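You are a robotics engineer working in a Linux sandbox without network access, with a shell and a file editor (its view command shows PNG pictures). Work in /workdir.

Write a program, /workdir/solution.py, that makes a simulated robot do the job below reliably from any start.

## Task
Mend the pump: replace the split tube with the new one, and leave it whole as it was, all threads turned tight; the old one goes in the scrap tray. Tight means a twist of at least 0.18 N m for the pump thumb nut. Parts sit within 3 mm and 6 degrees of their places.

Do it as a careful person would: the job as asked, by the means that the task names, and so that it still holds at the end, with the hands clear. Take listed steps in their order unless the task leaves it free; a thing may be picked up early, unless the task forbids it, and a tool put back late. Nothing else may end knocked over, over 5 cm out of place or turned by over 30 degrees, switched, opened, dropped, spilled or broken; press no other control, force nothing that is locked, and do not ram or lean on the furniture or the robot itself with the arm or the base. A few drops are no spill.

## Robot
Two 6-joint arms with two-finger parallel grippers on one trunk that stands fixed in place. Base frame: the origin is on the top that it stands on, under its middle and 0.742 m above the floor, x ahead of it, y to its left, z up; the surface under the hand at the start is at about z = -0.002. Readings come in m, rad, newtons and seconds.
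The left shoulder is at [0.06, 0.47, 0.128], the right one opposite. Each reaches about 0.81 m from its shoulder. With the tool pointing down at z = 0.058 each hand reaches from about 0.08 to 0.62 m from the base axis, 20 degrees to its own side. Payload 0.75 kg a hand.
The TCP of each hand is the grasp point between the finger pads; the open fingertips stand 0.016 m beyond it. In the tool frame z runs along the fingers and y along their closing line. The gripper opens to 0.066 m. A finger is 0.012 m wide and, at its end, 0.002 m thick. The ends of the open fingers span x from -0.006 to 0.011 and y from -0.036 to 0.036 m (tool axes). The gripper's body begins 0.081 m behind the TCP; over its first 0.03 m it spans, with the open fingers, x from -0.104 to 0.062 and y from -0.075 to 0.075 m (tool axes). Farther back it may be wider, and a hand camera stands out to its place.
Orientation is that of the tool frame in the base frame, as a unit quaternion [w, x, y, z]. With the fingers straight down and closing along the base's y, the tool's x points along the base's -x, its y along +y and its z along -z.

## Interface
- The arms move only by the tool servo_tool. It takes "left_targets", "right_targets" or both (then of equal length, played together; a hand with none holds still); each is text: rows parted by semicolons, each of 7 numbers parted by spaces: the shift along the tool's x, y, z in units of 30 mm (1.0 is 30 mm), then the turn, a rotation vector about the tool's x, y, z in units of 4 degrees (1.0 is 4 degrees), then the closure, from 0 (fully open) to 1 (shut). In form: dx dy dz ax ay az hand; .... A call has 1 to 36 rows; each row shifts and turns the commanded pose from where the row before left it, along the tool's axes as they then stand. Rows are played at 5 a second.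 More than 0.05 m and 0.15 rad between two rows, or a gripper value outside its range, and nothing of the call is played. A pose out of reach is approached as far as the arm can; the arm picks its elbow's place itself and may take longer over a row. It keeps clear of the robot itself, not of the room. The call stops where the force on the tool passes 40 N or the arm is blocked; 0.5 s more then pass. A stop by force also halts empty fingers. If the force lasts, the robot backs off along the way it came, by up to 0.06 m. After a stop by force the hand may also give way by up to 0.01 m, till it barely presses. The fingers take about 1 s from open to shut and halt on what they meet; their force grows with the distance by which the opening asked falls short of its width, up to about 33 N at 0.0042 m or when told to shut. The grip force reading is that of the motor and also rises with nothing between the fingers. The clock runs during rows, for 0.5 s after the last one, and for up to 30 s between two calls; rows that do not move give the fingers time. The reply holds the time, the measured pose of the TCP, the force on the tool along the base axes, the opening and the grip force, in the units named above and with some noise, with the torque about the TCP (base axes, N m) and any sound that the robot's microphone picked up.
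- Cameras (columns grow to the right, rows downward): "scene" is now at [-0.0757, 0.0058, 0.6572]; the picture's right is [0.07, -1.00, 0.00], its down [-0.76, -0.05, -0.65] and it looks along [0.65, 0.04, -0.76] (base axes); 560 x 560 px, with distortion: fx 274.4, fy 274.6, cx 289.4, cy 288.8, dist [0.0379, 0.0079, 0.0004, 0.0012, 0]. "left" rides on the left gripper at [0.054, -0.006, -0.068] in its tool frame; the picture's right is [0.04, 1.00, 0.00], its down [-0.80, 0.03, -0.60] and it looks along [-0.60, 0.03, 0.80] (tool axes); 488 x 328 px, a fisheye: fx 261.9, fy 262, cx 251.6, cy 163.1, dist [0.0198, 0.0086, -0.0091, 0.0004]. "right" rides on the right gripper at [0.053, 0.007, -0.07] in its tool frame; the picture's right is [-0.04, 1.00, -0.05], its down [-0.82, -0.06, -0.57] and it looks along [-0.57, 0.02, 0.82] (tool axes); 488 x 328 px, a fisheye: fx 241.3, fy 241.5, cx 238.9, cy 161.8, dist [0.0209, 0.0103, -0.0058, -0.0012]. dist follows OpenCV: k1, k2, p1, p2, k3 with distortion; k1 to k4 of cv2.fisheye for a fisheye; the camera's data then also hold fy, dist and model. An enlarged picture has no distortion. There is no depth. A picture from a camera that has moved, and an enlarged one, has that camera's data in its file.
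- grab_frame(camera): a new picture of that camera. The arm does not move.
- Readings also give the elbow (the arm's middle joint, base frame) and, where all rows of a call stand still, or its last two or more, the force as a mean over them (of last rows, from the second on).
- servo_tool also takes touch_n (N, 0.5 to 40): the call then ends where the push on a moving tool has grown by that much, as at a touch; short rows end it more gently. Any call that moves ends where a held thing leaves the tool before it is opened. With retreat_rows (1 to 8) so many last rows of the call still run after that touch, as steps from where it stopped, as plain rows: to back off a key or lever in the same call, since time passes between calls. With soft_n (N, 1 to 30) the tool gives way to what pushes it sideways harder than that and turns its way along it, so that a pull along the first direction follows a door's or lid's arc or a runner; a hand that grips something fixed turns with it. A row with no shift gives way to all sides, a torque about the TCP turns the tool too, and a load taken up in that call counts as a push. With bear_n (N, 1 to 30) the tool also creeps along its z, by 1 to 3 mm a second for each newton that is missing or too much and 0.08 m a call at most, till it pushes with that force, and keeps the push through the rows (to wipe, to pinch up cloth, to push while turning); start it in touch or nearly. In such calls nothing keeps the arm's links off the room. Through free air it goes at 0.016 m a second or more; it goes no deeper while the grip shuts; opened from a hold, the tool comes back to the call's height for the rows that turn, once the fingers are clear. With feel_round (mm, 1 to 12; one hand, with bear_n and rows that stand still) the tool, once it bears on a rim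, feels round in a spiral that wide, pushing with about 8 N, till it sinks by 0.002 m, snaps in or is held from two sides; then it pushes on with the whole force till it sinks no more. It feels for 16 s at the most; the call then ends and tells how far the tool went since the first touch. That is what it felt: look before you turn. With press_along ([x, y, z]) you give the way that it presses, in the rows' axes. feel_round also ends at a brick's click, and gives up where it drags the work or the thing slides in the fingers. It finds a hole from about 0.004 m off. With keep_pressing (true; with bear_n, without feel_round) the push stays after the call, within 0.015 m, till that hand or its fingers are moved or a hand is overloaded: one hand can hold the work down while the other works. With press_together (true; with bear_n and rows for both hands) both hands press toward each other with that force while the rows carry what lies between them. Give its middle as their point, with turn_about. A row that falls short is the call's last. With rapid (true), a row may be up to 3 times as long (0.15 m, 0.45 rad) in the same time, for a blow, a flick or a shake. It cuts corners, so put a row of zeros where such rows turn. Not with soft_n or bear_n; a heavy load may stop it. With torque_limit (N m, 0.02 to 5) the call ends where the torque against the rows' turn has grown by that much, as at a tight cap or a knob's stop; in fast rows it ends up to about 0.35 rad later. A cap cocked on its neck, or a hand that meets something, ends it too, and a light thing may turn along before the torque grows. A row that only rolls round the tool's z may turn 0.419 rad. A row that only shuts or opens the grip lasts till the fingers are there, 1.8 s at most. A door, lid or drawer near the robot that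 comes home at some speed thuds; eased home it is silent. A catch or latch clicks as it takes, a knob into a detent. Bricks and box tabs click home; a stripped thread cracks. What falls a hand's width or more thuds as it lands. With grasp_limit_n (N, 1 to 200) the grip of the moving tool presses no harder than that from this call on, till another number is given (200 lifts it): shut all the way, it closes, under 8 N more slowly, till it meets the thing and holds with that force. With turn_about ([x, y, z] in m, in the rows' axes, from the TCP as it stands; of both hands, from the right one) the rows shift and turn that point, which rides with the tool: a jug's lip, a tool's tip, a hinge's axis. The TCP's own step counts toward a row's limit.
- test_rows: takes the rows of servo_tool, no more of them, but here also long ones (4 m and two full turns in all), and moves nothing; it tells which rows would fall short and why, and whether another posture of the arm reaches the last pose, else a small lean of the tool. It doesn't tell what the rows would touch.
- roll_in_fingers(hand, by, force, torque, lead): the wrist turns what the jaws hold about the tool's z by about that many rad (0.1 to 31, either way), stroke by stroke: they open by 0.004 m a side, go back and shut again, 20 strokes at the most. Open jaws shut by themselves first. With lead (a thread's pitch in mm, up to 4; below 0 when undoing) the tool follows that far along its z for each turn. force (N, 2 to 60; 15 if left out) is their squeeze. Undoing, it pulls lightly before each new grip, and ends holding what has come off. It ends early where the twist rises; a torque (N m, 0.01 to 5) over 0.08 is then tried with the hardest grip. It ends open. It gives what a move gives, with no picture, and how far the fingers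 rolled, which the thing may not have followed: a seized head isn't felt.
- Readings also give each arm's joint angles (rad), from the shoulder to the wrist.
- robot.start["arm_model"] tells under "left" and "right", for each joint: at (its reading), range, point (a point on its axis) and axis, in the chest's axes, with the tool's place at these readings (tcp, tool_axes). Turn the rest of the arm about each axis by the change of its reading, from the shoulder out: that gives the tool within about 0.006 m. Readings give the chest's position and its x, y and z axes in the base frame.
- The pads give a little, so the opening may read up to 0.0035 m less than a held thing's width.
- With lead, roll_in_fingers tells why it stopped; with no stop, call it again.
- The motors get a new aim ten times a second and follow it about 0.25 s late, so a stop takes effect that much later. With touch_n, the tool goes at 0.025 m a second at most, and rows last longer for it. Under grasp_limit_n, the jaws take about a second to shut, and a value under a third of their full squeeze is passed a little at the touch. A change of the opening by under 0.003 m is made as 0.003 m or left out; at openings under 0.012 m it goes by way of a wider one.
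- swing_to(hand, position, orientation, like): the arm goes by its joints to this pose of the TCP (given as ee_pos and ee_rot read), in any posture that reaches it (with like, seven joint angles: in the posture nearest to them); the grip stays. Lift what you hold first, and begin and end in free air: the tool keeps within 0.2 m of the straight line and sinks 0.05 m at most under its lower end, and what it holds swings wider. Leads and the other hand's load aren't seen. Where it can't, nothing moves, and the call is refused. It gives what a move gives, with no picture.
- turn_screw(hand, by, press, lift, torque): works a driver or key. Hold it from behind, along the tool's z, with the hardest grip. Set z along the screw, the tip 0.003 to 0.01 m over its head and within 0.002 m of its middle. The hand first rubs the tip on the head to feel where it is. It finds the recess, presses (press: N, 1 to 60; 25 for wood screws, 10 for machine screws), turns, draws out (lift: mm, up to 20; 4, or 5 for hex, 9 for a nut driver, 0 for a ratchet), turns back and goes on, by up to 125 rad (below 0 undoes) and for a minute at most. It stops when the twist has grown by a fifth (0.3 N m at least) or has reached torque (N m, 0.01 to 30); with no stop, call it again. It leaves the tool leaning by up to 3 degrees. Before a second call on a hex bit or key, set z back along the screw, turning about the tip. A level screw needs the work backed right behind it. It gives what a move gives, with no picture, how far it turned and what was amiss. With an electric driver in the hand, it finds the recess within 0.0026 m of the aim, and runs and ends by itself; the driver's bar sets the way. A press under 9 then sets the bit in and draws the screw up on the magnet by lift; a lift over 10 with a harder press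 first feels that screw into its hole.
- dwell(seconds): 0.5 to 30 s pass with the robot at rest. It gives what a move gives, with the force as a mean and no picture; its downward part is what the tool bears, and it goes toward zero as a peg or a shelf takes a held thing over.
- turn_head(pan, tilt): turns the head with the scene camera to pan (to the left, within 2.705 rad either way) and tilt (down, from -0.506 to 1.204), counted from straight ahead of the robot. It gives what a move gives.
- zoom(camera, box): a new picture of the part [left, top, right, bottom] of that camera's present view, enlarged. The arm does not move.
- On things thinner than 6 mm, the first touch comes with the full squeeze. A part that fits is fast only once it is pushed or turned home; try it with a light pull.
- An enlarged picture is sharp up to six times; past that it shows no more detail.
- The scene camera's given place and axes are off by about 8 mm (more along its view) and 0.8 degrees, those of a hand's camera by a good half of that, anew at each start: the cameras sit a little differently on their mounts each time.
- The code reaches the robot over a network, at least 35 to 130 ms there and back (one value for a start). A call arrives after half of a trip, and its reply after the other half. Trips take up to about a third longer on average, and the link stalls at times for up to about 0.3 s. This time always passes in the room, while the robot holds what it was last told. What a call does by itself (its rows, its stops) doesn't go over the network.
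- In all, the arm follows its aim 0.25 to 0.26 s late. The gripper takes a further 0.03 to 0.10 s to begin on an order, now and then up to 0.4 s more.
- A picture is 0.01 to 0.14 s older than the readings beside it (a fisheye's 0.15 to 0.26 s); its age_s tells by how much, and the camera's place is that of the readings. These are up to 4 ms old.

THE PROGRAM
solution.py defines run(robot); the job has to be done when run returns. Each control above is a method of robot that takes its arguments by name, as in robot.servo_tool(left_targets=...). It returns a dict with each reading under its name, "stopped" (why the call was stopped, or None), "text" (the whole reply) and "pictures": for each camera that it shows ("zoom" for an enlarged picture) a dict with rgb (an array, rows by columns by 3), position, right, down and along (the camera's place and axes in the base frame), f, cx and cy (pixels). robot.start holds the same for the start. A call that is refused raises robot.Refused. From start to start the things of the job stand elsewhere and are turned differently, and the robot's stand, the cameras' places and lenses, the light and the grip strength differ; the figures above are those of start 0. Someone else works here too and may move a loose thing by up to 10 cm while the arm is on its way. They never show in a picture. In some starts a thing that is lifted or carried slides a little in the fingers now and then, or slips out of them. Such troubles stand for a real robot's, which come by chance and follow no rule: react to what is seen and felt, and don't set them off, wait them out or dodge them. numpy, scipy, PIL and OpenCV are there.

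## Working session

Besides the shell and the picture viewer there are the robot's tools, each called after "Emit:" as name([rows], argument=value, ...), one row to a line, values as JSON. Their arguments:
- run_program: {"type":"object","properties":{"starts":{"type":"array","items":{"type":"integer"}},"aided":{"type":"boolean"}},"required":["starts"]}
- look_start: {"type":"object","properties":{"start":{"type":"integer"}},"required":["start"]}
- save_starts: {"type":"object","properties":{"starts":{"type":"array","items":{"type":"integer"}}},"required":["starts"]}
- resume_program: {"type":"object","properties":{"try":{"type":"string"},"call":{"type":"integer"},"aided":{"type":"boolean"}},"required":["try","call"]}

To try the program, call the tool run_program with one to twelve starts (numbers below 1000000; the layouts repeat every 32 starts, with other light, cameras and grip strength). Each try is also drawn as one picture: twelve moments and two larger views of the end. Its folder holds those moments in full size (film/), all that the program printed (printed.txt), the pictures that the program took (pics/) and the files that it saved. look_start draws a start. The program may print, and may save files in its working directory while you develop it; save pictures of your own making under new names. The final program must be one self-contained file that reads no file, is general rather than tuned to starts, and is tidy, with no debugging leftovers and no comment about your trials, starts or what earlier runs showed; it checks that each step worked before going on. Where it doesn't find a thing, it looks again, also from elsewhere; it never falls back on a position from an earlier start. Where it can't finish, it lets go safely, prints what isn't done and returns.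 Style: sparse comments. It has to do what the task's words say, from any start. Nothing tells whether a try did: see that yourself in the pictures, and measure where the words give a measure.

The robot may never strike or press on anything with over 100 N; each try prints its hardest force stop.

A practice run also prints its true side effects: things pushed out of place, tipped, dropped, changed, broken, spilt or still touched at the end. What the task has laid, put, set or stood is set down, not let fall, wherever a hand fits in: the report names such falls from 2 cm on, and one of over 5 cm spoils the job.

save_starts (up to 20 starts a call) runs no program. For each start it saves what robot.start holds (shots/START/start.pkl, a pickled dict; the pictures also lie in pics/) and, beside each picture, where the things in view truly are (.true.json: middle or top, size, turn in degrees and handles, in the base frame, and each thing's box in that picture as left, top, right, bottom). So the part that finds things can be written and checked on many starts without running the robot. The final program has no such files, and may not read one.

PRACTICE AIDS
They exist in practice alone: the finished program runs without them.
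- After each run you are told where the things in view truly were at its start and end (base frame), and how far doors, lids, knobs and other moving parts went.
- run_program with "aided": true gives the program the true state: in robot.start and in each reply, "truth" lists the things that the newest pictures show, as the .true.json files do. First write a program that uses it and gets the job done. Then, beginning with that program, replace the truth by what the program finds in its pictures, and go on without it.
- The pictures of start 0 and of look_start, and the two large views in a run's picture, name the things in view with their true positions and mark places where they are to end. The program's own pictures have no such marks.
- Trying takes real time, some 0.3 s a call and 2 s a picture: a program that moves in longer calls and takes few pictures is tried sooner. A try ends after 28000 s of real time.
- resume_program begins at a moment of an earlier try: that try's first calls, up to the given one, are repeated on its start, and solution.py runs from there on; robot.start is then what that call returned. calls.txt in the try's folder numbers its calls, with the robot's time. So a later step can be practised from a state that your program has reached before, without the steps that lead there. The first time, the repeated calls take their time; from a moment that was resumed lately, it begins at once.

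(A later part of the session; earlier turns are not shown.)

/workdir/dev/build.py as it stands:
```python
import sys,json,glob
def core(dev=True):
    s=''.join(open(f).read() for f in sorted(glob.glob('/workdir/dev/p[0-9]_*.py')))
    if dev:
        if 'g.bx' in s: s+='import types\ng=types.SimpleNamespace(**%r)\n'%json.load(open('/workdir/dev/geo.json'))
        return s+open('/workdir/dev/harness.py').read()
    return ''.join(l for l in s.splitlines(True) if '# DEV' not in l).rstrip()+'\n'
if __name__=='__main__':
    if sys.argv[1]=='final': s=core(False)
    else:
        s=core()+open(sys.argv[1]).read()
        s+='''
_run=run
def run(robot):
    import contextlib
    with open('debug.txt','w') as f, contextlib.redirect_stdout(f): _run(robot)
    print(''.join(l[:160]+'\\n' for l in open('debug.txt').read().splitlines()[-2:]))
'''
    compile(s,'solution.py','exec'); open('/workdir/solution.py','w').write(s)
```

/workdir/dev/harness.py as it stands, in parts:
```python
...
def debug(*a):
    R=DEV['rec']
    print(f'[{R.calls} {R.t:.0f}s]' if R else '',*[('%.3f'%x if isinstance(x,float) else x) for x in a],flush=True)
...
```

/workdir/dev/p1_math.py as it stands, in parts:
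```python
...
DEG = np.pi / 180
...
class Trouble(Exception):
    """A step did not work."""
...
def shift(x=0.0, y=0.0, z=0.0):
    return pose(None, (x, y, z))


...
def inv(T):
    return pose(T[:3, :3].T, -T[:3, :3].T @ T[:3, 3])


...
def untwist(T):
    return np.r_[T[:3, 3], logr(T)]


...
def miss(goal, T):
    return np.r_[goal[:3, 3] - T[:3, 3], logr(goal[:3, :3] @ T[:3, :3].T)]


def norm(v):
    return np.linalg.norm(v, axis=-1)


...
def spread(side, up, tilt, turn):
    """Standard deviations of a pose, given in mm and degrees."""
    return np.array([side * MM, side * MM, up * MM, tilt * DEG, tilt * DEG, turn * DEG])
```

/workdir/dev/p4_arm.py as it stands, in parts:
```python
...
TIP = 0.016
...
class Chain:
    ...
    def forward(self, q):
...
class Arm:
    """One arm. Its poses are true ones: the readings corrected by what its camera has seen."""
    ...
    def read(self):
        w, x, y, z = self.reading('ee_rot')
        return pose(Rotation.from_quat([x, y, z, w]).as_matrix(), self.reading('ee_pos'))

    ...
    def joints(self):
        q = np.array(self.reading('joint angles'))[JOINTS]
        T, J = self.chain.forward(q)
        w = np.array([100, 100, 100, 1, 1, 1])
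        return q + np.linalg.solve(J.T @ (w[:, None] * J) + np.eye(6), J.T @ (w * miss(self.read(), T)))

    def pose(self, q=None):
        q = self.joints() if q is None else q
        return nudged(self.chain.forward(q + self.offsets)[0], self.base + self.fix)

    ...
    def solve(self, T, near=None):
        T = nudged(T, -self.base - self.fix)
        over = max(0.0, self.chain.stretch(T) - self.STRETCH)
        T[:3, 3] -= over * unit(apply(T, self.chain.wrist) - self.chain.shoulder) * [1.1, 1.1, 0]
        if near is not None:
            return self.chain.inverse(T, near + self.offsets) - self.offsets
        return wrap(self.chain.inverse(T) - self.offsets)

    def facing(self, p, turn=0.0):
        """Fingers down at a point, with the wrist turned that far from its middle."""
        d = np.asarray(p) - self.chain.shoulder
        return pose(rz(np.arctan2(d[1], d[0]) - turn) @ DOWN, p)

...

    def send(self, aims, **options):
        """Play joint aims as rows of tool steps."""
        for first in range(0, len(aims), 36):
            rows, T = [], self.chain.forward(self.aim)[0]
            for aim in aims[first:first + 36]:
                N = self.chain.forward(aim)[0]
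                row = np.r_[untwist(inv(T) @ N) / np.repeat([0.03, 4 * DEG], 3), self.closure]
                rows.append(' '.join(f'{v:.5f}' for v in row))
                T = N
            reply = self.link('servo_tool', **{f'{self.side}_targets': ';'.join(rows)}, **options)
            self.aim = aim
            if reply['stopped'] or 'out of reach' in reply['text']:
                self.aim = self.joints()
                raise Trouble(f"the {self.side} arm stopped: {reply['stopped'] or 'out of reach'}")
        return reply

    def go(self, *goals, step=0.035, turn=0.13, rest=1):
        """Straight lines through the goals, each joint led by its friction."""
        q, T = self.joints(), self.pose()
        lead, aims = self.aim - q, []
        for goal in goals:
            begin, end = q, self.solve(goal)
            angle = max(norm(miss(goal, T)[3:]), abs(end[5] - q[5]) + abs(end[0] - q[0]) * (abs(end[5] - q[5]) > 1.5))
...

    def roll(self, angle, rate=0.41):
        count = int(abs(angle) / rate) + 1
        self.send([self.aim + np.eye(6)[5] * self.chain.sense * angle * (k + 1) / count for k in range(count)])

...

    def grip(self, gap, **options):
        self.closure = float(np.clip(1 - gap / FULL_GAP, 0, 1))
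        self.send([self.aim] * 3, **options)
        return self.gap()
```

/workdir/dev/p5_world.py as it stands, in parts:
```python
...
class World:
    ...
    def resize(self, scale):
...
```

View /tmp/m.png

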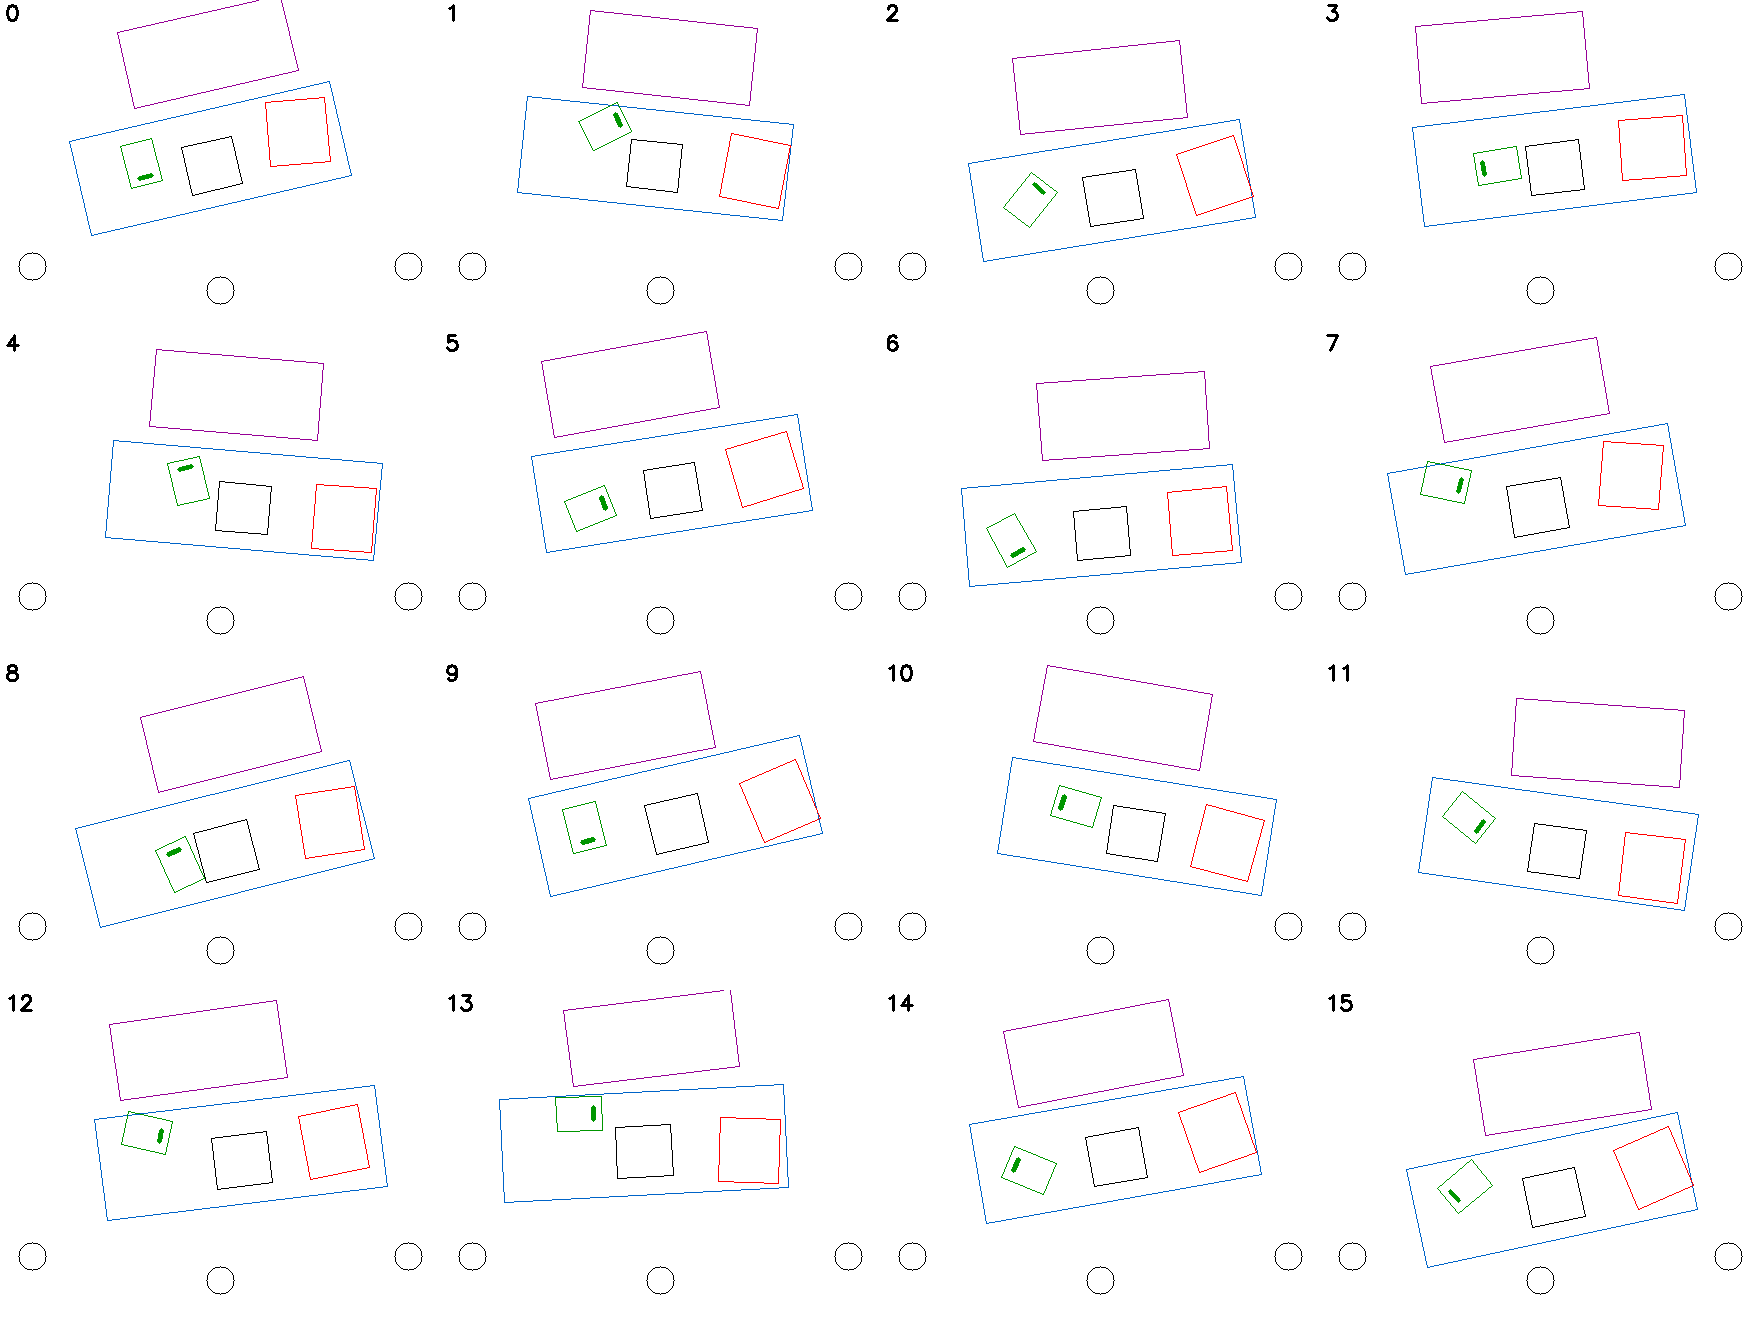

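```bash
cd /workdir && for s in 0 2 5 8; do echo == $s; sed -n '/CHECKPOINT nuts/,$p' runs/012_start$s/debug.txt | grep -e settle | cut -c1-100; done
```

```text
== 0
[152 271s] settle [-1.3  1.6 -1.9 -0.2  0.4  0.1] [-6.2  0.3 16.6  7.5 -7.  -5.6]
[153 272s] settle [ 1.3 -2.1  1.1 -1.2 -0.3 -0.4] [-5.6  4.7  9.9  5.6 -2.2 -1.6]
[154 273s] settle [ 0.9 -1.7  3.3 -1.2 -0.3 -0.4] [ -5.4   0.6   9.7   5.7 -10.1 -10.1]
[155 274s] settle [-0.3  1.2  3.  -0.3  0.1  0.2] [ -6.  -21.4   5.2   5.4   1.3  -7.5]
[156 275s] settle [-1.   0.   0.4 -0.4  0.4 -0.2] [ -5.9 -21.8   4.8   1.5   4.9   0.5]
[157 275s] settle [-0.9 -1.7  0.  -0.8  0.3 -0.3] [ -5.  -21.3   5.    7.2  -0.3  -9.8]
[158 276s] settle [ 0.7 -0.5  0.4 -0.5 -0.1  0.2] [ -5.2 -22.2   5.5   5.9  -6.   -6.8]
[159 277s] settle [-0.6 -0.5  0.5 -0.5  0.3 -0.2] [ -5.4 -22.6   5.7   2.1  -6.8  -0.8]
[160 278s] settle [-0.7 -0.   0.5 -0.4  0.2 -0.3] [ -5.1 -22.3   5.2   4.2  -4.2  -9.3]
[198 333s] settle [-1.2 -1.5 -1.6 -0.4  0.6 -0.2] [-7.8  1.6 13.5  9.5 -3.7  1. ]
[199 334s] settle [ 1.2  1.   0.   0.4 -0.1 -0.2] [-7.8  3.4 12.6  6.4 -3.6  7.6]
[200 335s] settle [-1.   2.2  1.7  0.8  0.4 -0.2] [ -7.5   0.   13.1   5.6 -11.1  10.7]
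[201 336s] settle [-1.   1.5  1.8  0.6  0.3  0.4] [ -6.7 -21.   12.4  10.8 -14.    3.3]
[202 337s] settle [ 0.2 -2.5  0.7 -0.5  0.2 -0. ] [ -7.6 -22.1  11.7   7.4  -2.8  -4.4]
[203 338s] settle [-0.3  1.8  0.3  0.3  0.3 -0.2] [ -6.6 -18.    6.    0.3   0.7  -1.8]
[204 338s] settle [-0.9  1.9  0.2  0.4  0.4 -0.2] [ -6.8 -17.9   6.    9.8  -8.6   5.8]
[205 339s] settle [ 0.5 -1.4  0.2 -0.5  0.  -0.1] [ -6.5 -17.7   5.9   4.2  -3.2   8.6]
[206 340s] settle [-0.3  1.5  0.5  0.2  0.3 -0. ] [ -6.6 -17.3   4.    2.2  -2.    8.1]
== 2
[143 237s] settle [-2.3  1.4 -1.5 -0.3  0.5 -0. ] [-3.8  9.6 -0.3 10.1  3.  -3.3]
[144 238s] settle [-0.4  1.3  3.2  0.1 -0.2  0.1] [-3.4  3.2 -1.  13.3 -5.2 -6.6]
[145 239s] settle [ 0.1 -1.4 -0.8 -1.  -0.1  0.2] [ -3.9 -16.5  -0.5  11.5   0.1 -10.3]
[146 239s] settle [-1.3 -0.  -0.8 -0.6  0.2 -0. ] [ -3.5 -16.6  -0.3   2.8   3.9 -10.6]
[147 240s] settle [-1.4 -0.  -0.8 -0.6  0.2 -0. ] [ -3.4 -16.7  -0.2   8.5   6.2 -10.5]
[148 241s] settle [ 0.3  2.5 -0.7  0.1 -0.2 -0. ] [ -3.7 -16.6  -0.9  12.2  -4.1 -10.4]
[149 242s] settle [-0.1 -0.2 -0.7 -0.6 -0.2 -0. ] [ -3.3 -17.   -0.1  11.   -4.   -8.7]
[187 295s] settle [-1.7 -0.6 -2.1 -0.4  0.9  0. ] [-5.6  4.2 13.1 13.8 -8.3 -8.8]
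[188 296s] settle [0.1 1.6 0.6 0.4 0.3 0.1] [ -5.6   3.1  12.7  15.3  -4.4 -11.4]
[189 297s] settle [0.4 1.8 3.5 0.4 0.3 0.1] [ -6.    1.7   4.9  16.7  -1.7 -14.2]
[190 298s] settle [ 1.   1.5  3.4  0.2  0.1 -0.4] [ -5.2 -25.1   4.   11.8  -7.1  -4.7]
[191 299s] settle [-2.6 -1.  -3.3 -1.2  1.1 -0.1] [ -4.3 -16.9   2.7   7.2   0.7   4.1]
[192 300s] settle [-1.   0.5 -1.3 -0.6  0.8  0.1] [-5.1  6.6  1.6 14.4  2.  -8.2]
[193 300s] settle [ 0.4 -0.1  1.3 -0.5  0.3  0.1] [-4.9  3.8  1.6 11.8 -1.6 -8.9]
== 5
[153 264s] settle [-1.2 -0.5 -2.5 -0.3  0.2 -0.1] [ -2.6   0.7  19.    3.4 -13.1  -0.5]
[154 264s] settle [ 1.2  2.3  2.6  0.8 -0.7 -0.1] [-2.4 -1.1 17.3  3.6 -7.1  5.2]
[155 265s] settle [ 0.4  1.8  3.1  0.7 -0.5 -0.1] [ -2.4 -23.4  16.1   5.6 -12.7   5.1]
[156 266s] settle [-0.4  0.8  3.2  0.3 -0.3 -0. ] [ -1.9 -29.2  15.5   8.1 -12.7   4.6]
[157 267s] settle [ 1.4  0.3  2.8  0.2 -0.7  0. ] [ -2.3 -35.   15.8   4.1 -15.6   4.9]
[158 267s] settle [-1.7 -0.4 -2.7 -0.4  0.4  0. ] [ -2.1 -29.5  15.2   3.6 -10.2   3.2]
[159 268s] settle [ 0.7  2.3  2.3  0.5 -0.5  0.1] [-1.8  1.7  9.6  5.4 -1.7 -5.9]
[160 269s] settle [ 0.4  0.6  2.7  0.1 -0.4  0.1] [ -1.8 -23.5   9.8   5.4  -4.4  -8.1]
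[161 270s] settle [ 0.6 -0.1  2.5 -0.1 -0.4 -0.3] [ -2.  -28.5  10.1   3.4  -4.6  -2.1]
== 8
[155 257s] settle [-1.  -1.  -2.2 -0.1  0.4 -0.3] [-2.6  1.6 15.4  9.1 -7.4  4.6]
[156 258s] settle [ 1.4  2.   0.5  0.8 -0.3 -0.2] [-2.2  4.5 11.1  5.9 -4.1  9.1]
[157 259s] settle [-0.1  1.5  1.9  0.8  0.1 -0.3] [-2.6  2.  10.5  1.8 -9.2 12.5]
[158 260s] settle [-0.9 -0.3  2.4  0.3  0.2  0.3] [ -1.8 -22.8  10.4   3.6  -5.1   8. ]
[159 260s] settle [-0.2  0.4  0.6  0.2  0.1 -0.1] [ -2.1 -22.2   7.4   5.7   4.2  -2.7]
```

```bash
cd /workdir && python3 - <<'EOF'
s=open('dev/p4_arm.py').read()
a=s.index("    def send("); b=s.index("    def go(")
s=s[:a]+'''    def send(self, aims, **options):
        """Play joint aims as rows of tool steps."""
        steps, q = [], self.aim
        for aim in aims:
            d = untwist(inv(self.chain.forward(q)[0]) @ self.chain.forward(aim)[0])
            count = int(max(norm(d[:3]) / 0.045, norm(d[3:]) / (0.14 if (aim - q)[:5].any() else 0.41))) + 1
            steps += [q + (aim - q) * (k + 1) / count for k in range(count)]
            q = aim
        for first in range(0, len(steps), 36):
            rows, T = [], self.chain.forward(self.aim)[0]
            for aim in steps[first:first + 36]:
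                N = self.chain.forward(aim)[0]
                row = np.r_[untwist(inv(T) @ N) / np.repeat([0.03, 4 * DEG], 3), self.closure]
                rows.append(' '.join(f'{v:.5f}' for v in row))
                T = N
            reply = self.link('servo_tool', **{f'{self.side}_targets': ';'.join(rows)}, **options)
            self.aim = aim
            if reply['stopped'] or 'out of reach' in reply['text']:
                self.aim = self.joints()
                raise Trouble(f"the {self.side} arm stopped: {reply['stopped'] or 'out of reach'}")

'''+s[b:]
a=s.index("    def roll("); b=s.index("    def grip(")
s=s[:a]+'''    def roll(self, angle):
        self.send([self.aim + np.eye(6)[5] * self.chain.sense * angle])

    def roll_to(self, angle):
        self.roll(angle - self.chain.sense * self.aim[5])

'''+s[b:]
open('dev/p4_arm.py','w').write(s)
EOF
cat > dev/t9.py <<'EOF'
def trial(R):
    w=World(R); rng=np.random.default_rng(0); out={}
    for arm in w.arms: arm.go(arm.facing([0.27,arm.sign*0.34,0.22]))
    W=np.array([0,0,0,1,1,1])*1e-3
    for arm in w.arms:
        arm.go(arm.facing([0.27,arm.sign*0.05,0.16]),rest=2); a0=arm.aim.copy()
        J=arm.chain.forward(a0)[1]; Z=np.linalg.solve(J,[0,0,1e-3,0,0,0]); Y=np.eye(6)[0]*1e-3
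        S=dict(none=[0*W],A=[20*W,0*W],B=[20*W,20*W,13*W,7*W,0*W],C=[20*W,-16*W,12*W,-8*W,4*W,0*W],D=[35*W,35*W,0*W],E=[20*W+15*Z+12*Y]*2+[0*W],F=[20*W-15*Z+12*Y]*2+[0*W],
               G=[(20*W+12*Z+12*Y)*k for k in(1,-.9,.8,-.7,.6,-.5,.4,-.3,.2,0)])
        for n,s in S.items():
            L=[]
            for i in range(8):
                a=a0+rng.normal(size=6)*3*(W if n in 'noneABCD' else 1e-3)
                arm.send([a+d for d in s]); L.append(np.r_[(a-arm.joints())*1e3,miss(arm.pose(a)@shift(z=TIP),arm.pose()@shift(z=TIP))[:3]*1e3])
            L=np.array(L); out[arm.side,n]=L; debug(arm.side,n,'mean',L.mean(0),'sd',L.std(0))
        L=[]
        for i in range(5):
            arm.send([arm.aim]); L.append((arm.aim-arm.joints())*1e3)
        debug('still sd',np.std(L,0))
        T=arm.chain.forward(a0)[0]; x,y,z,s=Rotation.from_matrix(T[:3,:3]).as_quat()
        w.link('swing_to',hand=arm.side,position=T[:3,3].tolist(),orientation=[s,x,y,z]); arm.aim=a0.copy(); debug('swung',(arm.aim-arm.joints())*1e3)
        L=[]
        for i in range(4):
            arm.send([a0+d for d in S['G']]); L.append((a0-arm.joints())*1e3)
        debug('G after swing',np.mean(L,0))
        arm.go(arm.facing([0.27,arm.sign*0.34,0.22]))
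EOF
python3 dev/build.py dev/t9.py
```

```text
(no output)
```

Emit:
run_program(starts=[0,5], aided=true)

```text
start 0: the program ran to its end; ended at 235 s after 154 calls; force stops 0; side effects: none; picture: runs/013_start0/film.png
truly, at the start (base frame, m): pump rotor middle [0.316, 0.021, 0.068], turned -77.0 degrees; new tube middle [0.318, 0.197, 0.024], turned -75.0 degrees; pump cover middle [0.312, 0.02, 0.088], turned -77.0 degrees; pump thumb nut middle [0.3, 0.071, 0.09], turned -77.0 degrees; pump thumb nut middle [0.324, -0.03, 0.091], turned 3.0 degrees; split tube middle [0.296, 0.017, 0.075], turned -77.0 degrees; scrap tray top [0.396, -0.193, 0.013], turned 95.0 degrees; detergent pump middle [0.312, 0.021, 0.053], turned -77.0 degrees; scrap tray middle [0.396, -0.193, 0.021], turned 95.0 degrees; detergent pump board middle [0.33, 0.025, 0.009], turned -77.0 degrees; detergent pump leaflet middle [0.597, 0.032, 0.13], turned -77.0 degrees
truly, at the end (base frame, m): pump rotor middle [0.316, 0.021, 0.068], turned -77.0 degrees; new tube middle [0.318, 0.197, 0.024], turned -75.0 degrees; pump cover middle [0.312, 0.02, 0.088], turned -77.0 degrees; pump thumb nut middle [0.3, 0.071, 0.09], turned -77.0 degrees; pump thumb nut middle [0.324, -0.03, 0.091], turned 3.0 degrees; split tube middle [0.296, 0.017, 0.075], turned -77.0 degrees; scrap tray top [0.396, -0.193, 0.013], turned 95.0 degrees; scrap tray middle [0.396, -0.193, 0.021], turned 95.0 degrees; detergent pump middle [0.312, 0.021, 0.053], turned -77.0 degrees; detergent pump board middle [0.33, 0.025, 0.009], turned -77.0 degrees
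[153 232s] G after swing [ -1.6 -10.5 -15.1   1.8  -0.3  -1.7]
[154 234s] real time 173 cpu 1

start 5: the program ran to its end; ended at 224 s after 154 calls; force stops 0; side effects: none; picture: runs/013_start5/film.png
truly, at the start (base frame, m): pump rotor middle [0.329, -0.031, 0.064], turned -81.0 degrees; new tube middle [0.28, 0.175, 0.019], turned 22.0 degrees; pump cover middle [0.325, -0.032, 0.084], turned -81.0 degrees; pump thumb nut middle [0.316, 0.02, 0.086], turned 43.0 degrees; pump thumb nut middle [0.334, -0.083, 0.087], turned 62.0 degrees; split tube middle [0.308, -0.034, 0.071], turned -81.0 degrees; scrap tray top [0.378, -0.26, 0.008], turned -163.0 degrees; detergent pump middle [0.325, -0.031, 0.049], turned -81.0 degrees; detergent pump board middle [0.343, -0.028, 0.004], turned -81.0 degrees; scrap tray middle [0.378, -0.26, 0.017], turned -163.0 degrees; detergent pump leaflet middle [0.59, 0.075, 0.126], turned -80.0 degrees
truly, at the end (base frame, m): pump rotor middle [0.329, -0.031, 0.064], turned -81.0 degrees; new tube middle [0.28, 0.175, 0.019], turned 22.0 degrees; pump cover middle [0.325, -0.032, 0.084], turned -81.0 degrees; pump thumb nut middle [0.316, 0.02, 0.086], turned 43.0 degrees; pump thumb nut middle [0.334, -0.083, 0.087], turned 62.0 degrees; split tube middle [0.308, -0.034, 0.071], turned -81.0 degrees; scrap tray top [0.378, -0.26, 0.008], turned -163.0 degrees; scrap tray middle [0.378, -0.26, 0.017], turned -163.0 degrees; detergent pump middle [0.325, -0.031, 0.049], turned -81.0 degrees; detergent pump board middle [0.343, -0.028, 0.004], turned -81.0 degrees; detergent pump leaflet middle [0.59, 0.075, 0.126], turned -80.0 degrees
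[153 222s] G after swing [ -1.4 -11.1  -9.   -0.7  -0.3  -0.7]
[154 224s] real time 169 cpu 1
```

```bash
cd /workdir && cat runs/013_start*/debug.txt | cut -c1-200
```

```text
[11 14s] left none mean [ 3.4  1.8  0.9  5.2 -7.3  0.4 -1.8 -2.5 -1.1] sd [0.2 1.8 2.6 3.1 4.5 2.1 0.9 1.1 0.1]
[19 22s] left A mean [ 1.2 -1.1  2.8  2.9 -6.1 -7.  -0.8 -1.1 -0.3] sd [0.9 0.9 0.5 2.8 2.9 2.7 0.6 0.7 0.4]
[27 36s] left B mean [ 0.6 -2.   3.4  1.8 -6.1 -6.4 -0.4 -0.7 -0.1] sd [0.3 0.1 1.4 1.6 3.2 2.8 0.4 0.9 0.4]
[35 50s] left C mean [ 0.5 -1.8  1.3  5.  -2.5 -0.3 -1.1 -0.8  0.4] sd [0.2 0.3 0.7 0.8 2.1 1.6 0.2 0.4 0.3]
[43 60s] left D mean [ 0.6 -2.   0.6  2.9 -6.6 -5.9 -0.2 -1.5  0.8] sd [0.3 0.2 1.1 1.5 3.5 2.4 0.5 0.6 0.3]
[51 70s] left E mean [-3.8 -0.5  9.7  0.9 -4.8 -2.7  0.9  1.8 -2.7] sd [1.  3.9 4.  1.6 3.  3.  0.2 0.6 2.1]
[59 80s] left F mean [ -5.3  -2.3 -11.6   1.7  -1.4  -5.8   3.3  -1.8   4.5] sd [1.4 2.4 5.4 1.7 4.  3.9 0.6 0.6 1.9]
[67 101s] left G mean [-0.6 -0.6 -5.3  7.4 -3.4 -0.5 -0.3 -2.4  1.8] sd [1.1 3.1 3.  1.1 2.4 1.9 0.6 0.9 1.5]
[72 106s] still sd [0. 0. 0. 0. 0. 0.]
[73 106s] swung [-2.3 -7.5  0.9  7.2 -1.4 -2. ]
[77 117s] G after swing [ -2.4 -15.   -7.6   3.   -3.6  -2.7]
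[87 129s] right none mean [ 1.3  4.4 -5.9  3.6  0.5 -2.7 -0.7  1.8 -0.3] sd [0.2 1.7 2.7 2.8 5.5 4.4 0.4 1.3 0. ]
[95 138s] right A mean [ 1.4  1.7 -3.   2.2 -4.2 -6.5 -0.3  2.   0.1] sd [0.3 0.5 1.3 2.1 3.4 3.4 0.3 0.7 0.2]
[103 151s] right B mean [ 1.4 -2.8  4.2  1.7 -2.  -5.1 -1.2 -0.1  0. ] sd [0.2 0.1 1.4 1.6 2.3 1.8 0.5 0.4 0.4]
[111 166s] right C mean [ 0.9 -2.9  2.   4.8 -1.9 -0.2 -1.4  0.5  0.7] sd [0.2 0.2 2.2 2.3 1.8 1.9 0.5 0.3 0.7]
[119 175s] right D mean [ 0.9 -2.6 -0.7  1.9 -3.3 -7.3 -0.4  1.1  1.4] sd [0.3 0.3 2.7 1.5 4.6 2.  0.7 1.  0.8]
[127 185s] right E mean [-6.9  0.1  1.7  1.3 -2.3 -7.8  2.7 -1.2 -0.5] sd [1.1 3.  6.7 1.4 4.5 3.4 0.7 0.8 2.1]
[135 195s] right F mean [ -5.6  -2.  -17.4   1.3   2.4  -7.    3.7   2.2   6.1] sd [1.3 3.2 5.8 1.7 3.9 1.9 0.6 0.9 2.5]
[143 216s] right G mean [-2.1  0.6 -6.7  4.8 -0.3 -1.4  0.7  1.5  1.7] sd [1.3 3.  4.2 2.4 3.8 1.1 0.6 0.5 2. ]
[148 220s] still sd [0. 0. 0. 0. 0. 0.]
[149 221s] swung [ -4.6  -8.8 -15.    0.4  -3.3  -2. ]
[153 232s] G after swing [ -1.6 -10.5 -15.1   1.8  -0.3  -1.7]
[154 234s] real time 173 cpu 1
[11 14s] left none mean [ 3.1  4.7 -7.6  4.9 -0.2 -3.3 -1.4 -2.8  0. ] sd [1.  1.6 2.6 2.9 1.9 2.4 0.6 0.6 0.1]
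[19 22s] left A mean [ 0.6  2.7 -3.9  2.8 -5.5 -8.2  0.1 -2.3 -0.1] sd [0.4 0.8 1.9 2.9 2.8 2.2 0.6 0.4 0.3]
[27 34s] left B mean [ 0.3  1.5  0.3  2.7 -1.2 -5.5 -0.5 -0.5 -0.8] sd [0.3 0.1 0.7 1.7 2.9 1.8 0.3 0.6 0.2]
[35 48s] left C mean [ 0.4  1.7 -0.9  4.6 -0.5 -0.4 -0.9 -0.9 -0.5] sd [0.3 0.2 0.4 1.1 2.4 1.1 0.4 0.5 0.1]
[43 58s] left D mean [ 0.5  1.8 -1.2  2.6 -4.  -6.  -0.2 -1.4 -0.5] sd [0.2 0.3 0.3 2.  3.6 2.3 0.5 0.7 0.1]
[51 67s] left E mean [-7.2  3.4  4.   3.  -2.7 -6.4  2.3  1.5 -2.8] sd [2.2 3.9 3.6 1.3 2.4 2.9 1.  0.4 1.8]
[59 76s] left F mean [ -7.8   1.7 -14.6   1.7   3.8  -7.1   4.1  -1.    3.6] sd [1.7 2.5 6.7 1.4 5.1 2.8 0.7 0.6 1.7]
[67 97s] left G mean [-3.8  3.1 -5.5  6.5  1.4 -2.7  0.8 -0.8  0.2] sd [1.  2.7 1.1 1.2 3.4 1.6 0.7 0.6 1.2]
[72 101s] still sd [0. 0. 0. 0. 0. 0.]
[73 102s] swung [-4.9 -7.6 -2.2  3.8 -2.9 -4.7]
[77 112s] G after swing [ -0.2 -13.8 -12.9   1.5  -3.2   0.4]
[87 124s] right none mean [ 5.6 -3.1  3.   3.4 -4.1  0.5 -3.   1.6  0.6] sd [0.9 1.4 2.  1.8 3.1 3.1 0.5 1.  0.1]
[95 132s] right A mean [ 4.3 -4.8  5.4  2.9 -7.8 -7.5 -2.2  1.5  0.7] sd [0.8 0.1 0.3 1.2 1.9 1.6 0.5 0.4 0.1]
[103 144s] right B mean [ 3.4 -4.7  5.6  1.  -7.8 -7.  -1.5  1.   0.5] sd [0.3 0.1 0.3 1.6 2.6 2.3 0.4 0.4 0.1]
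[111 158s] right C mean [ 3.5 -4.5  4.3  2.9 -5.5 -0.5 -2.   1.1  0.8] sd [0.2 0.2 0.4 1.2 2.7 1.9 0.3 0.6 0.1]
[119 168s] right D mean [  3.2  -4.5   3.7   2.  -10.5  -7.4  -1.2   2.    1. ] sd [0.4 0.3 0.2 1.8 1.8 2.3 0.4 0.4 0.1]
[127 177s] right E mean [-5.3 -4.3 11.   2.  -7.9 -6.9  1.4 -1.8 -1.3] sd [1.7 2.8 3.8 1.2 3.8 2.1 0.8 0.5 1.7]
[135 186s] right F mean [ -5.8  -6.2 -14.5   2.4  -0.1  -9.3   3.5   2.1   7.2] sd [1.8 3.  5.6 2.  4.4 2.  0.7 0.4 2. ]
[143 207s] right G mean [-0.5 -4.2 -4.3  5.  -6.  -1.1  0.2  2.4  3.2] sd [0.7 2.8 4.3 1.5 3.8 1.5 0.3 0.5 2.3]
[148 210s] still sd [0. 0. 0. 0. 0. 0.]
[149 211s] swung [ -1.6  -6.7 -10.5   0.    2.   -2.4]
[153 222s] G after swing [ -1.4 -11.1  -9.   -0.7  -0.3  -0.7]
[154 224s] real time 169 cpu 1
```

```bash
cd /workdir && cat > dev/t9.py <<'EOF'
def trial(R):
    w=World(R); rng=np.random.default_rng(0); tip=shift(z=TIP)
    Arm.LEAD=np.zeros((2,6))
    for arm in w.arms: arm.go(arm.facing([0.27,arm.sign*0.34,0.22]))
    W=np.array([0,0,0,1,1,1])*1e-3; dec=(1,-.8,.6,-.4,.2,0)
    out={}
    for arm in w.arms:
      for rep in range(3):
        for n in 'S1','S2','S3','S4':
            G=arm.facing([0.27+rng.normal()*0.03,arm.sign*(0.05+rng.normal()*0.02),0.135])
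            arm.go(shift(z=0.03)@G); arm.go(G,step=0.01,rest=0)
            d={'S1':20*W,'S2':20*W,'S3':20*W+np.array([8,-8,20,0,0,0])*1e-3,'S4':20*W+np.array([8,-8,20,0,-40,0])*1e-3}[n]
            E=[]; a=arm.aim
            for i in range(4):
                arm.send([a+k*(d if i==0 or n=='S4' else 20*W) for k in dec])
                e=miss(G@tip,arm.pose()@tip); E.append(e/spread(1,1,1,1))
                T,J=arm.chain.forward(arm.joints()); J[:3]+=np.cross(J[3:].T,T[:3,2]*TIP).T
                free=[0,1,2,3,4,5] if n in('S1','S4') else [1,3,4,5]
                ww=1/spread(.1,.3,1.2,.3); dq=np.zeros(6); dq[free]=np.linalg.lstsq(ww[:,None]*J[:,free],ww*e,rcond=None)[0]
                a=a+0.8*dq
            out.setdefault(n,[]).append(E)
      arm.go(arm.facing([0.27,arm.sign*0.34,0.22]))
    for n,E in out.items():
        E=np.array(E); debug(n,'side',np.sqrt((E[...,:2]**2).sum(-1).mean(0)),'z rms',np.sqrt((E[...,2]**2).mean(0)),'z mean',E[...,2].mean(0),'tilt',np.sqrt((E[...,3:5]**2).sum(-1).mean(0)),'yaw',np.sqrt((E[...,5]**2).mean(0)))
EOF
python3 dev/build.py dev/t9.py
```

```text
(no output)
```

Emit:
run_program(starts=[0,5,2], aided=true)

```text
start 0: the program ran to its end; ended at 250 s after 148 calls; force stops 0; side effects: none; picture: runs/014_start0/film.png
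truly, at the start (base frame, m): pump rotor middle [0.316, 0.021, 0.068], turned -77.0 degrees; new tube middle [0.318, 0.197, 0.024], turned -75.0 degrees; pump cover middle [0.312, 0.02, 0.088], turned -77.0 degrees; pump thumb nut middle [0.3, 0.071, 0.09], turned -77.0 degrees; pump thumb nut middle [0.324, -0.03, 0.091], turned 3.0 degrees; split tube middle [0.296, 0.017, 0.075], turned -77.0 degrees; scrap tray top [0.396, -0.193, 0.013], turned 95.0 degrees; detergent pump middle [0.312, 0.021, 0.053], turned -77.0 degrees; scrap tray middle [0.396, -0.193, 0.021], turned 95.0 degrees; detergent pump board middle [0.33, 0.025, 0.009], turned -77.0 degrees; detergent pump leaflet middle [0.597, 0.032, 0.13], turned -77.0 degrees
truly, at the end (base frame, m): pump rotor middle [0.316, 0.021, 0.068], turned -77.0 degrees; new tube middle [0.318, 0.197, 0.024], turned -75.0 degrees; pump cover middle [0.312, 0.02, 0.088], turned -77.0 degrees; pump thumb nut middle [0.3, 0.071, 0.09], turned -77.0 degrees; pump thumb nut middle [0.324, -0.03, 0.091], turned 3.0 degrees; split tube middle [0.296, 0.017, 0.075], turned -77.0 degrees; scrap tray top [0.396, -0.193, 0.013], turned 95.0 degrees; scrap tray middle [0.396, -0.193, 0.021], turned 95.0 degrees; detergent pump middle [0.312, 0.021, 0.053], turned -77.0 degrees; detergent pump board middle [0.33, 0.025, 0.009], turned -77.0 degrees
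[148 250s] S4 side [1.7 1.1 0.7 1. ] z rms [2.3 1.  1.2 1.4] z mean [-2.  -0.6  0.   0.3] tilt [0.4 0.2 0.2 0.3] yaw [0.1 0.1 0.1 0.1]
[148 250s] real time 191 cpu 1

start 5: the program ran to its end; ended at 239 s after 148 calls; force stops 0; side effects: none; picture: runs/014_start5/film.png
truly, at the start (base frame, m): pump rotor middle [0.329, -0.031, 0.064], turned -81.0 degrees; new tube middle [0.28, 0.175, 0.019], turned 22.0 degrees; pump cover middle [0.325, -0.032, 0.084], turned -81.0 degrees; pump thumb nut middle [0.316, 0.02, 0.086], turned 43.0 degrees; pump thumb nut middle [0.334, -0.083, 0.087], turned 62.0 degrees; split tube middle [0.308, -0.034, 0.071], turned -81.0 degrees; scrap tray top [0.378, -0.26, 0.008], turned -163.0 degrees; detergent pump middle [0.325, -0.031, 0.049], turned -81.0 degrees; detergent pump board middle [0.343, -0.028, 0.004], turned -81.0 degrees; scrap tray middle [0.378, -0.26, 0.017], turned -163.0 degrees; detergent pump leaflet middle [0.59, 0.075, 0.126], turned -80.0 degrees
truly, at the end (base frame, m): pump rotor middle [0.329, -0.031, 0.064], turned -81.0 degrees; new tube middle [0.28, 0.175, 0.019], turned 22.0 degrees; pump cover middle [0.325, -0.032, 0.084], turned -81.0 degrees; pump thumb nut middle [0.316, 0.02, 0.086], turned 43.0 degrees; pump thumb nut middle [0.334, -0.083, 0.087], turned 62.0 degrees; split tube middle [0.308, -0.034, 0.071], turned -81.0 degrees; scrap tray top [0.378, -0.26, 0.008], turned -163.0 degrees; scrap tray middle [0.378, -0.26, 0.017], turned -163.0 degrees; detergent pump middle [0.325, -0.031, 0.049], turned -81.0 degrees; detergent pump board middle [0.343, -0.028, 0.004], turned -81.0 degrees; detergent pump leaflet middle [0.59, 0.075, 0.126],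 turned -80.0 degrees
[148 239s] S4 side [2.7 1.7 1.5 1. ] z rms [1.6 1.1 0.4 1.4] z mean [-0.9  0.4 -0.2  0.5] tilt [0.5 0.3 0.2 0.3] yaw [0.1 0.2 0.1 0.1]
[148 239s] real time 183 cpu 1

start 2: the program ran to its end; ended at 238 s after 148 calls; force stops 0; side effects: none; picture: runs/014_start2/film.png
truly, at the start (base frame, m): pump rotor middle [0.235, -0.031, 0.07], turned -81.0 degrees; new tube middle [0.227, 0.175, 0.024], turned 52.0 degrees; pump cover middle [0.23, -0.031, 0.09], turned -81.0 degrees; pump thumb nut middle [0.223, 0.022, 0.092], turned -81.0 degrees; pump thumb nut middle [0.239, -0.084, 0.093], turned 107.0 degrees; split tube middle [0.214, -0.034, 0.077], turned -81.0 degrees; scrap tray top [0.288, -0.286, 0.013], turned 108.0 degrees; detergent pump leaflet middle [0.507, 0.002, 0.13], turned -84.0 degrees; detergent pump middle [0.231, -0.031, 0.055], turned -81.0 degrees; detergent pump board middle [0.25, -0.028, 0.009], turned -81.0 degrees; scrap tray middle [0.288, -0.286, 0.021], turned 108.0 degrees
truly, at the end (base frame, m): pump rotor middle [0.235, -0.031, 0.07], turned -81.0 degrees; new tube middle [0.227, 0.175, 0.024], turned 52.0 degrees; pump cover middle [0.23, -0.031, 0.09], turned -81.0 degrees; pump thumb nut middle [0.223, 0.022, 0.092], turned -81.0 degrees; pump thumb nut middle [0.239, -0.084, 0.093], turned 107.0 degrees; split tube middle [0.214, -0.034, 0.077], turned -81.0 degrees; scrap tray top [0.288, -0.286, 0.013], turned 108.0 degrees; scrap tray middle [0.288, -0.286, 0.021], turned 108.0 degrees; detergent pump middle [0.231, -0.031, 0.055], turned -81.0 degrees; detergent pump board middle [0.25, -0.028, 0.009], turned -81.0 degrees; detergent pump leaflet middle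 [0.507, 0.002, 0.13], turned -84.0 degrees
[148 238s] S4 side [2.3 1.9 1.1 1.6] z rms [1.8 1.2 0.6 0.9] z mean [-1.3  0.5 -0.1  0.8] tilt [0.5 0.3 0.3 0.3] yaw [0.1 0.2 0.1 0.1]
[148 238s] real time 186 cpu 1
```

```bash
cd /workdir && cat runs/014_start*/debug.txt | cut -c1-200
```

```text
[148 250s] S1 side [2.2 0.9 0.8 1.2] z rms [3.3 2.  1.  1.2] z mean [-2.7 -1.3  0.6  0.9] tilt [0.5 0.3 0.2 0.3] yaw [0.2 0.1 0.1 0.1]
[148 250s] S2 side [1.7 1.1 0.6 1.1] z rms [3.2 1.  0.6 1. ] z mean [-2.6 -0.6  0.3  0.6] tilt [0.4 0.5 0.6 0.6] yaw [0.3 0.1 0.1 0.1]
[148 250s] S3 side [1.9 1.  1.  1. ] z rms [1.9 1.4 0.8 1. ] z mean [-1.3 -0.8 -0.3  0.1] tilt [0.4 0.4 0.4 0.4] yaw [0.1 0.1 0.  0.1]
[148 250s] S4 side [1.7 1.1 0.7 1. ] z rms [2.3 1.  1.2 1.4] z mean [-2.  -0.6  0.   0.3] tilt [0.4 0.2 0.2 0.3] yaw [0.1 0.1 0.1 0.1]
[148 250s] real time 191 cpu 1
[148 238s] S1 side [1.2 1.3 1.2 1.4] z rms [3.5 1.2 1.2 0.9] z mean [-2.   0.6  1.   0.7] tilt [0.5 0.3 0.2 0.3] yaw [0.2 0.1 0.1 0.1]
[148 238s] S2 side [1.6 1.1 1.1 0.9] z rms [3.3 2.  1.4 1. ] z mean [-1.1  0.5  1.1  0.7] tilt [0.5 0.6 0.6 0.5] yaw [0.2 0.  0.1 0.1]
[148 238s] S3 side [2.5 0.8 0.6 1. ] z rms [2.1 1.3 1.2 0.7] z mean [0.1 0.2 0.6 0.3] tilt [0.5 0.5 0.5 0.6] yaw [0.1 0.1 0.2 0.2]
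[148 238s] S4 side [2.3 1.9 1.1 1.6] z rms [1.8 1.2 0.6 0.9] z mean [-1.3  0.5 -0.1  0.8] tilt [0.5 0.3 0.3 0.3] yaw [0.1 0.2 0.1 0.1]
[148 238s] real time 186 cpu 1
[148 239s] S1 side [1.7 1.5 0.9 0.9] z rms [1.4 0.8 0.8 1. ] z mean [-0.9 -0.1  0.3  0.7] tilt [0.4 0.3 0.3 0.2] yaw [0.2 0.2 0.1 0.1]
[148 239s] S2 side [2.  0.9 0.8 0.6] z rms [2.  0.8 1.  1.2] z mean [-1.3  0.2  0.5  0.9] tilt [0.4 0.5 0.5 0.6] yaw [0.2 0.1 0.1 0.1]
[148 239s] S3 side [3.1 0.7 0.7 0.9] z rms [2.9 2.5 0.5 0.4] z mean [ 1.6  1.4  0.  -0. ] tilt [0.8 0.6 0.5 0.5] yaw [0.1 0.1 0.  0.1]
[148 239s] S4 side [2.7 1.7 1.5 1. ] z rms [1.6 1.1 0.4 1.4] z mean [-0.9  0.4 -0.2  0.5] tilt [0.5 0.3 0.2 0.3] yaw [0.1 0.2 0.1 0.1]
[148 239s] real time 183 cpu 1
```

```bash
cd /workdir && python3 - <<'EOF'
import pickle,cv2,numpy as np,glob
ims=[]
for s in (0,2,8):
    p=pickle.load(open(f'shots/{s}/start.pkl','rb'))['pictures']['right']
    ims.append(cv2.resize(p['rgb'][...,::-1],None,fx=1.3,fy=1.3,interpolation=cv2.INTER_CUBIC))
cv2.imwrite('/tmp/m.png',np.hstack(ims))
EOF
```

```text
(no output)
```

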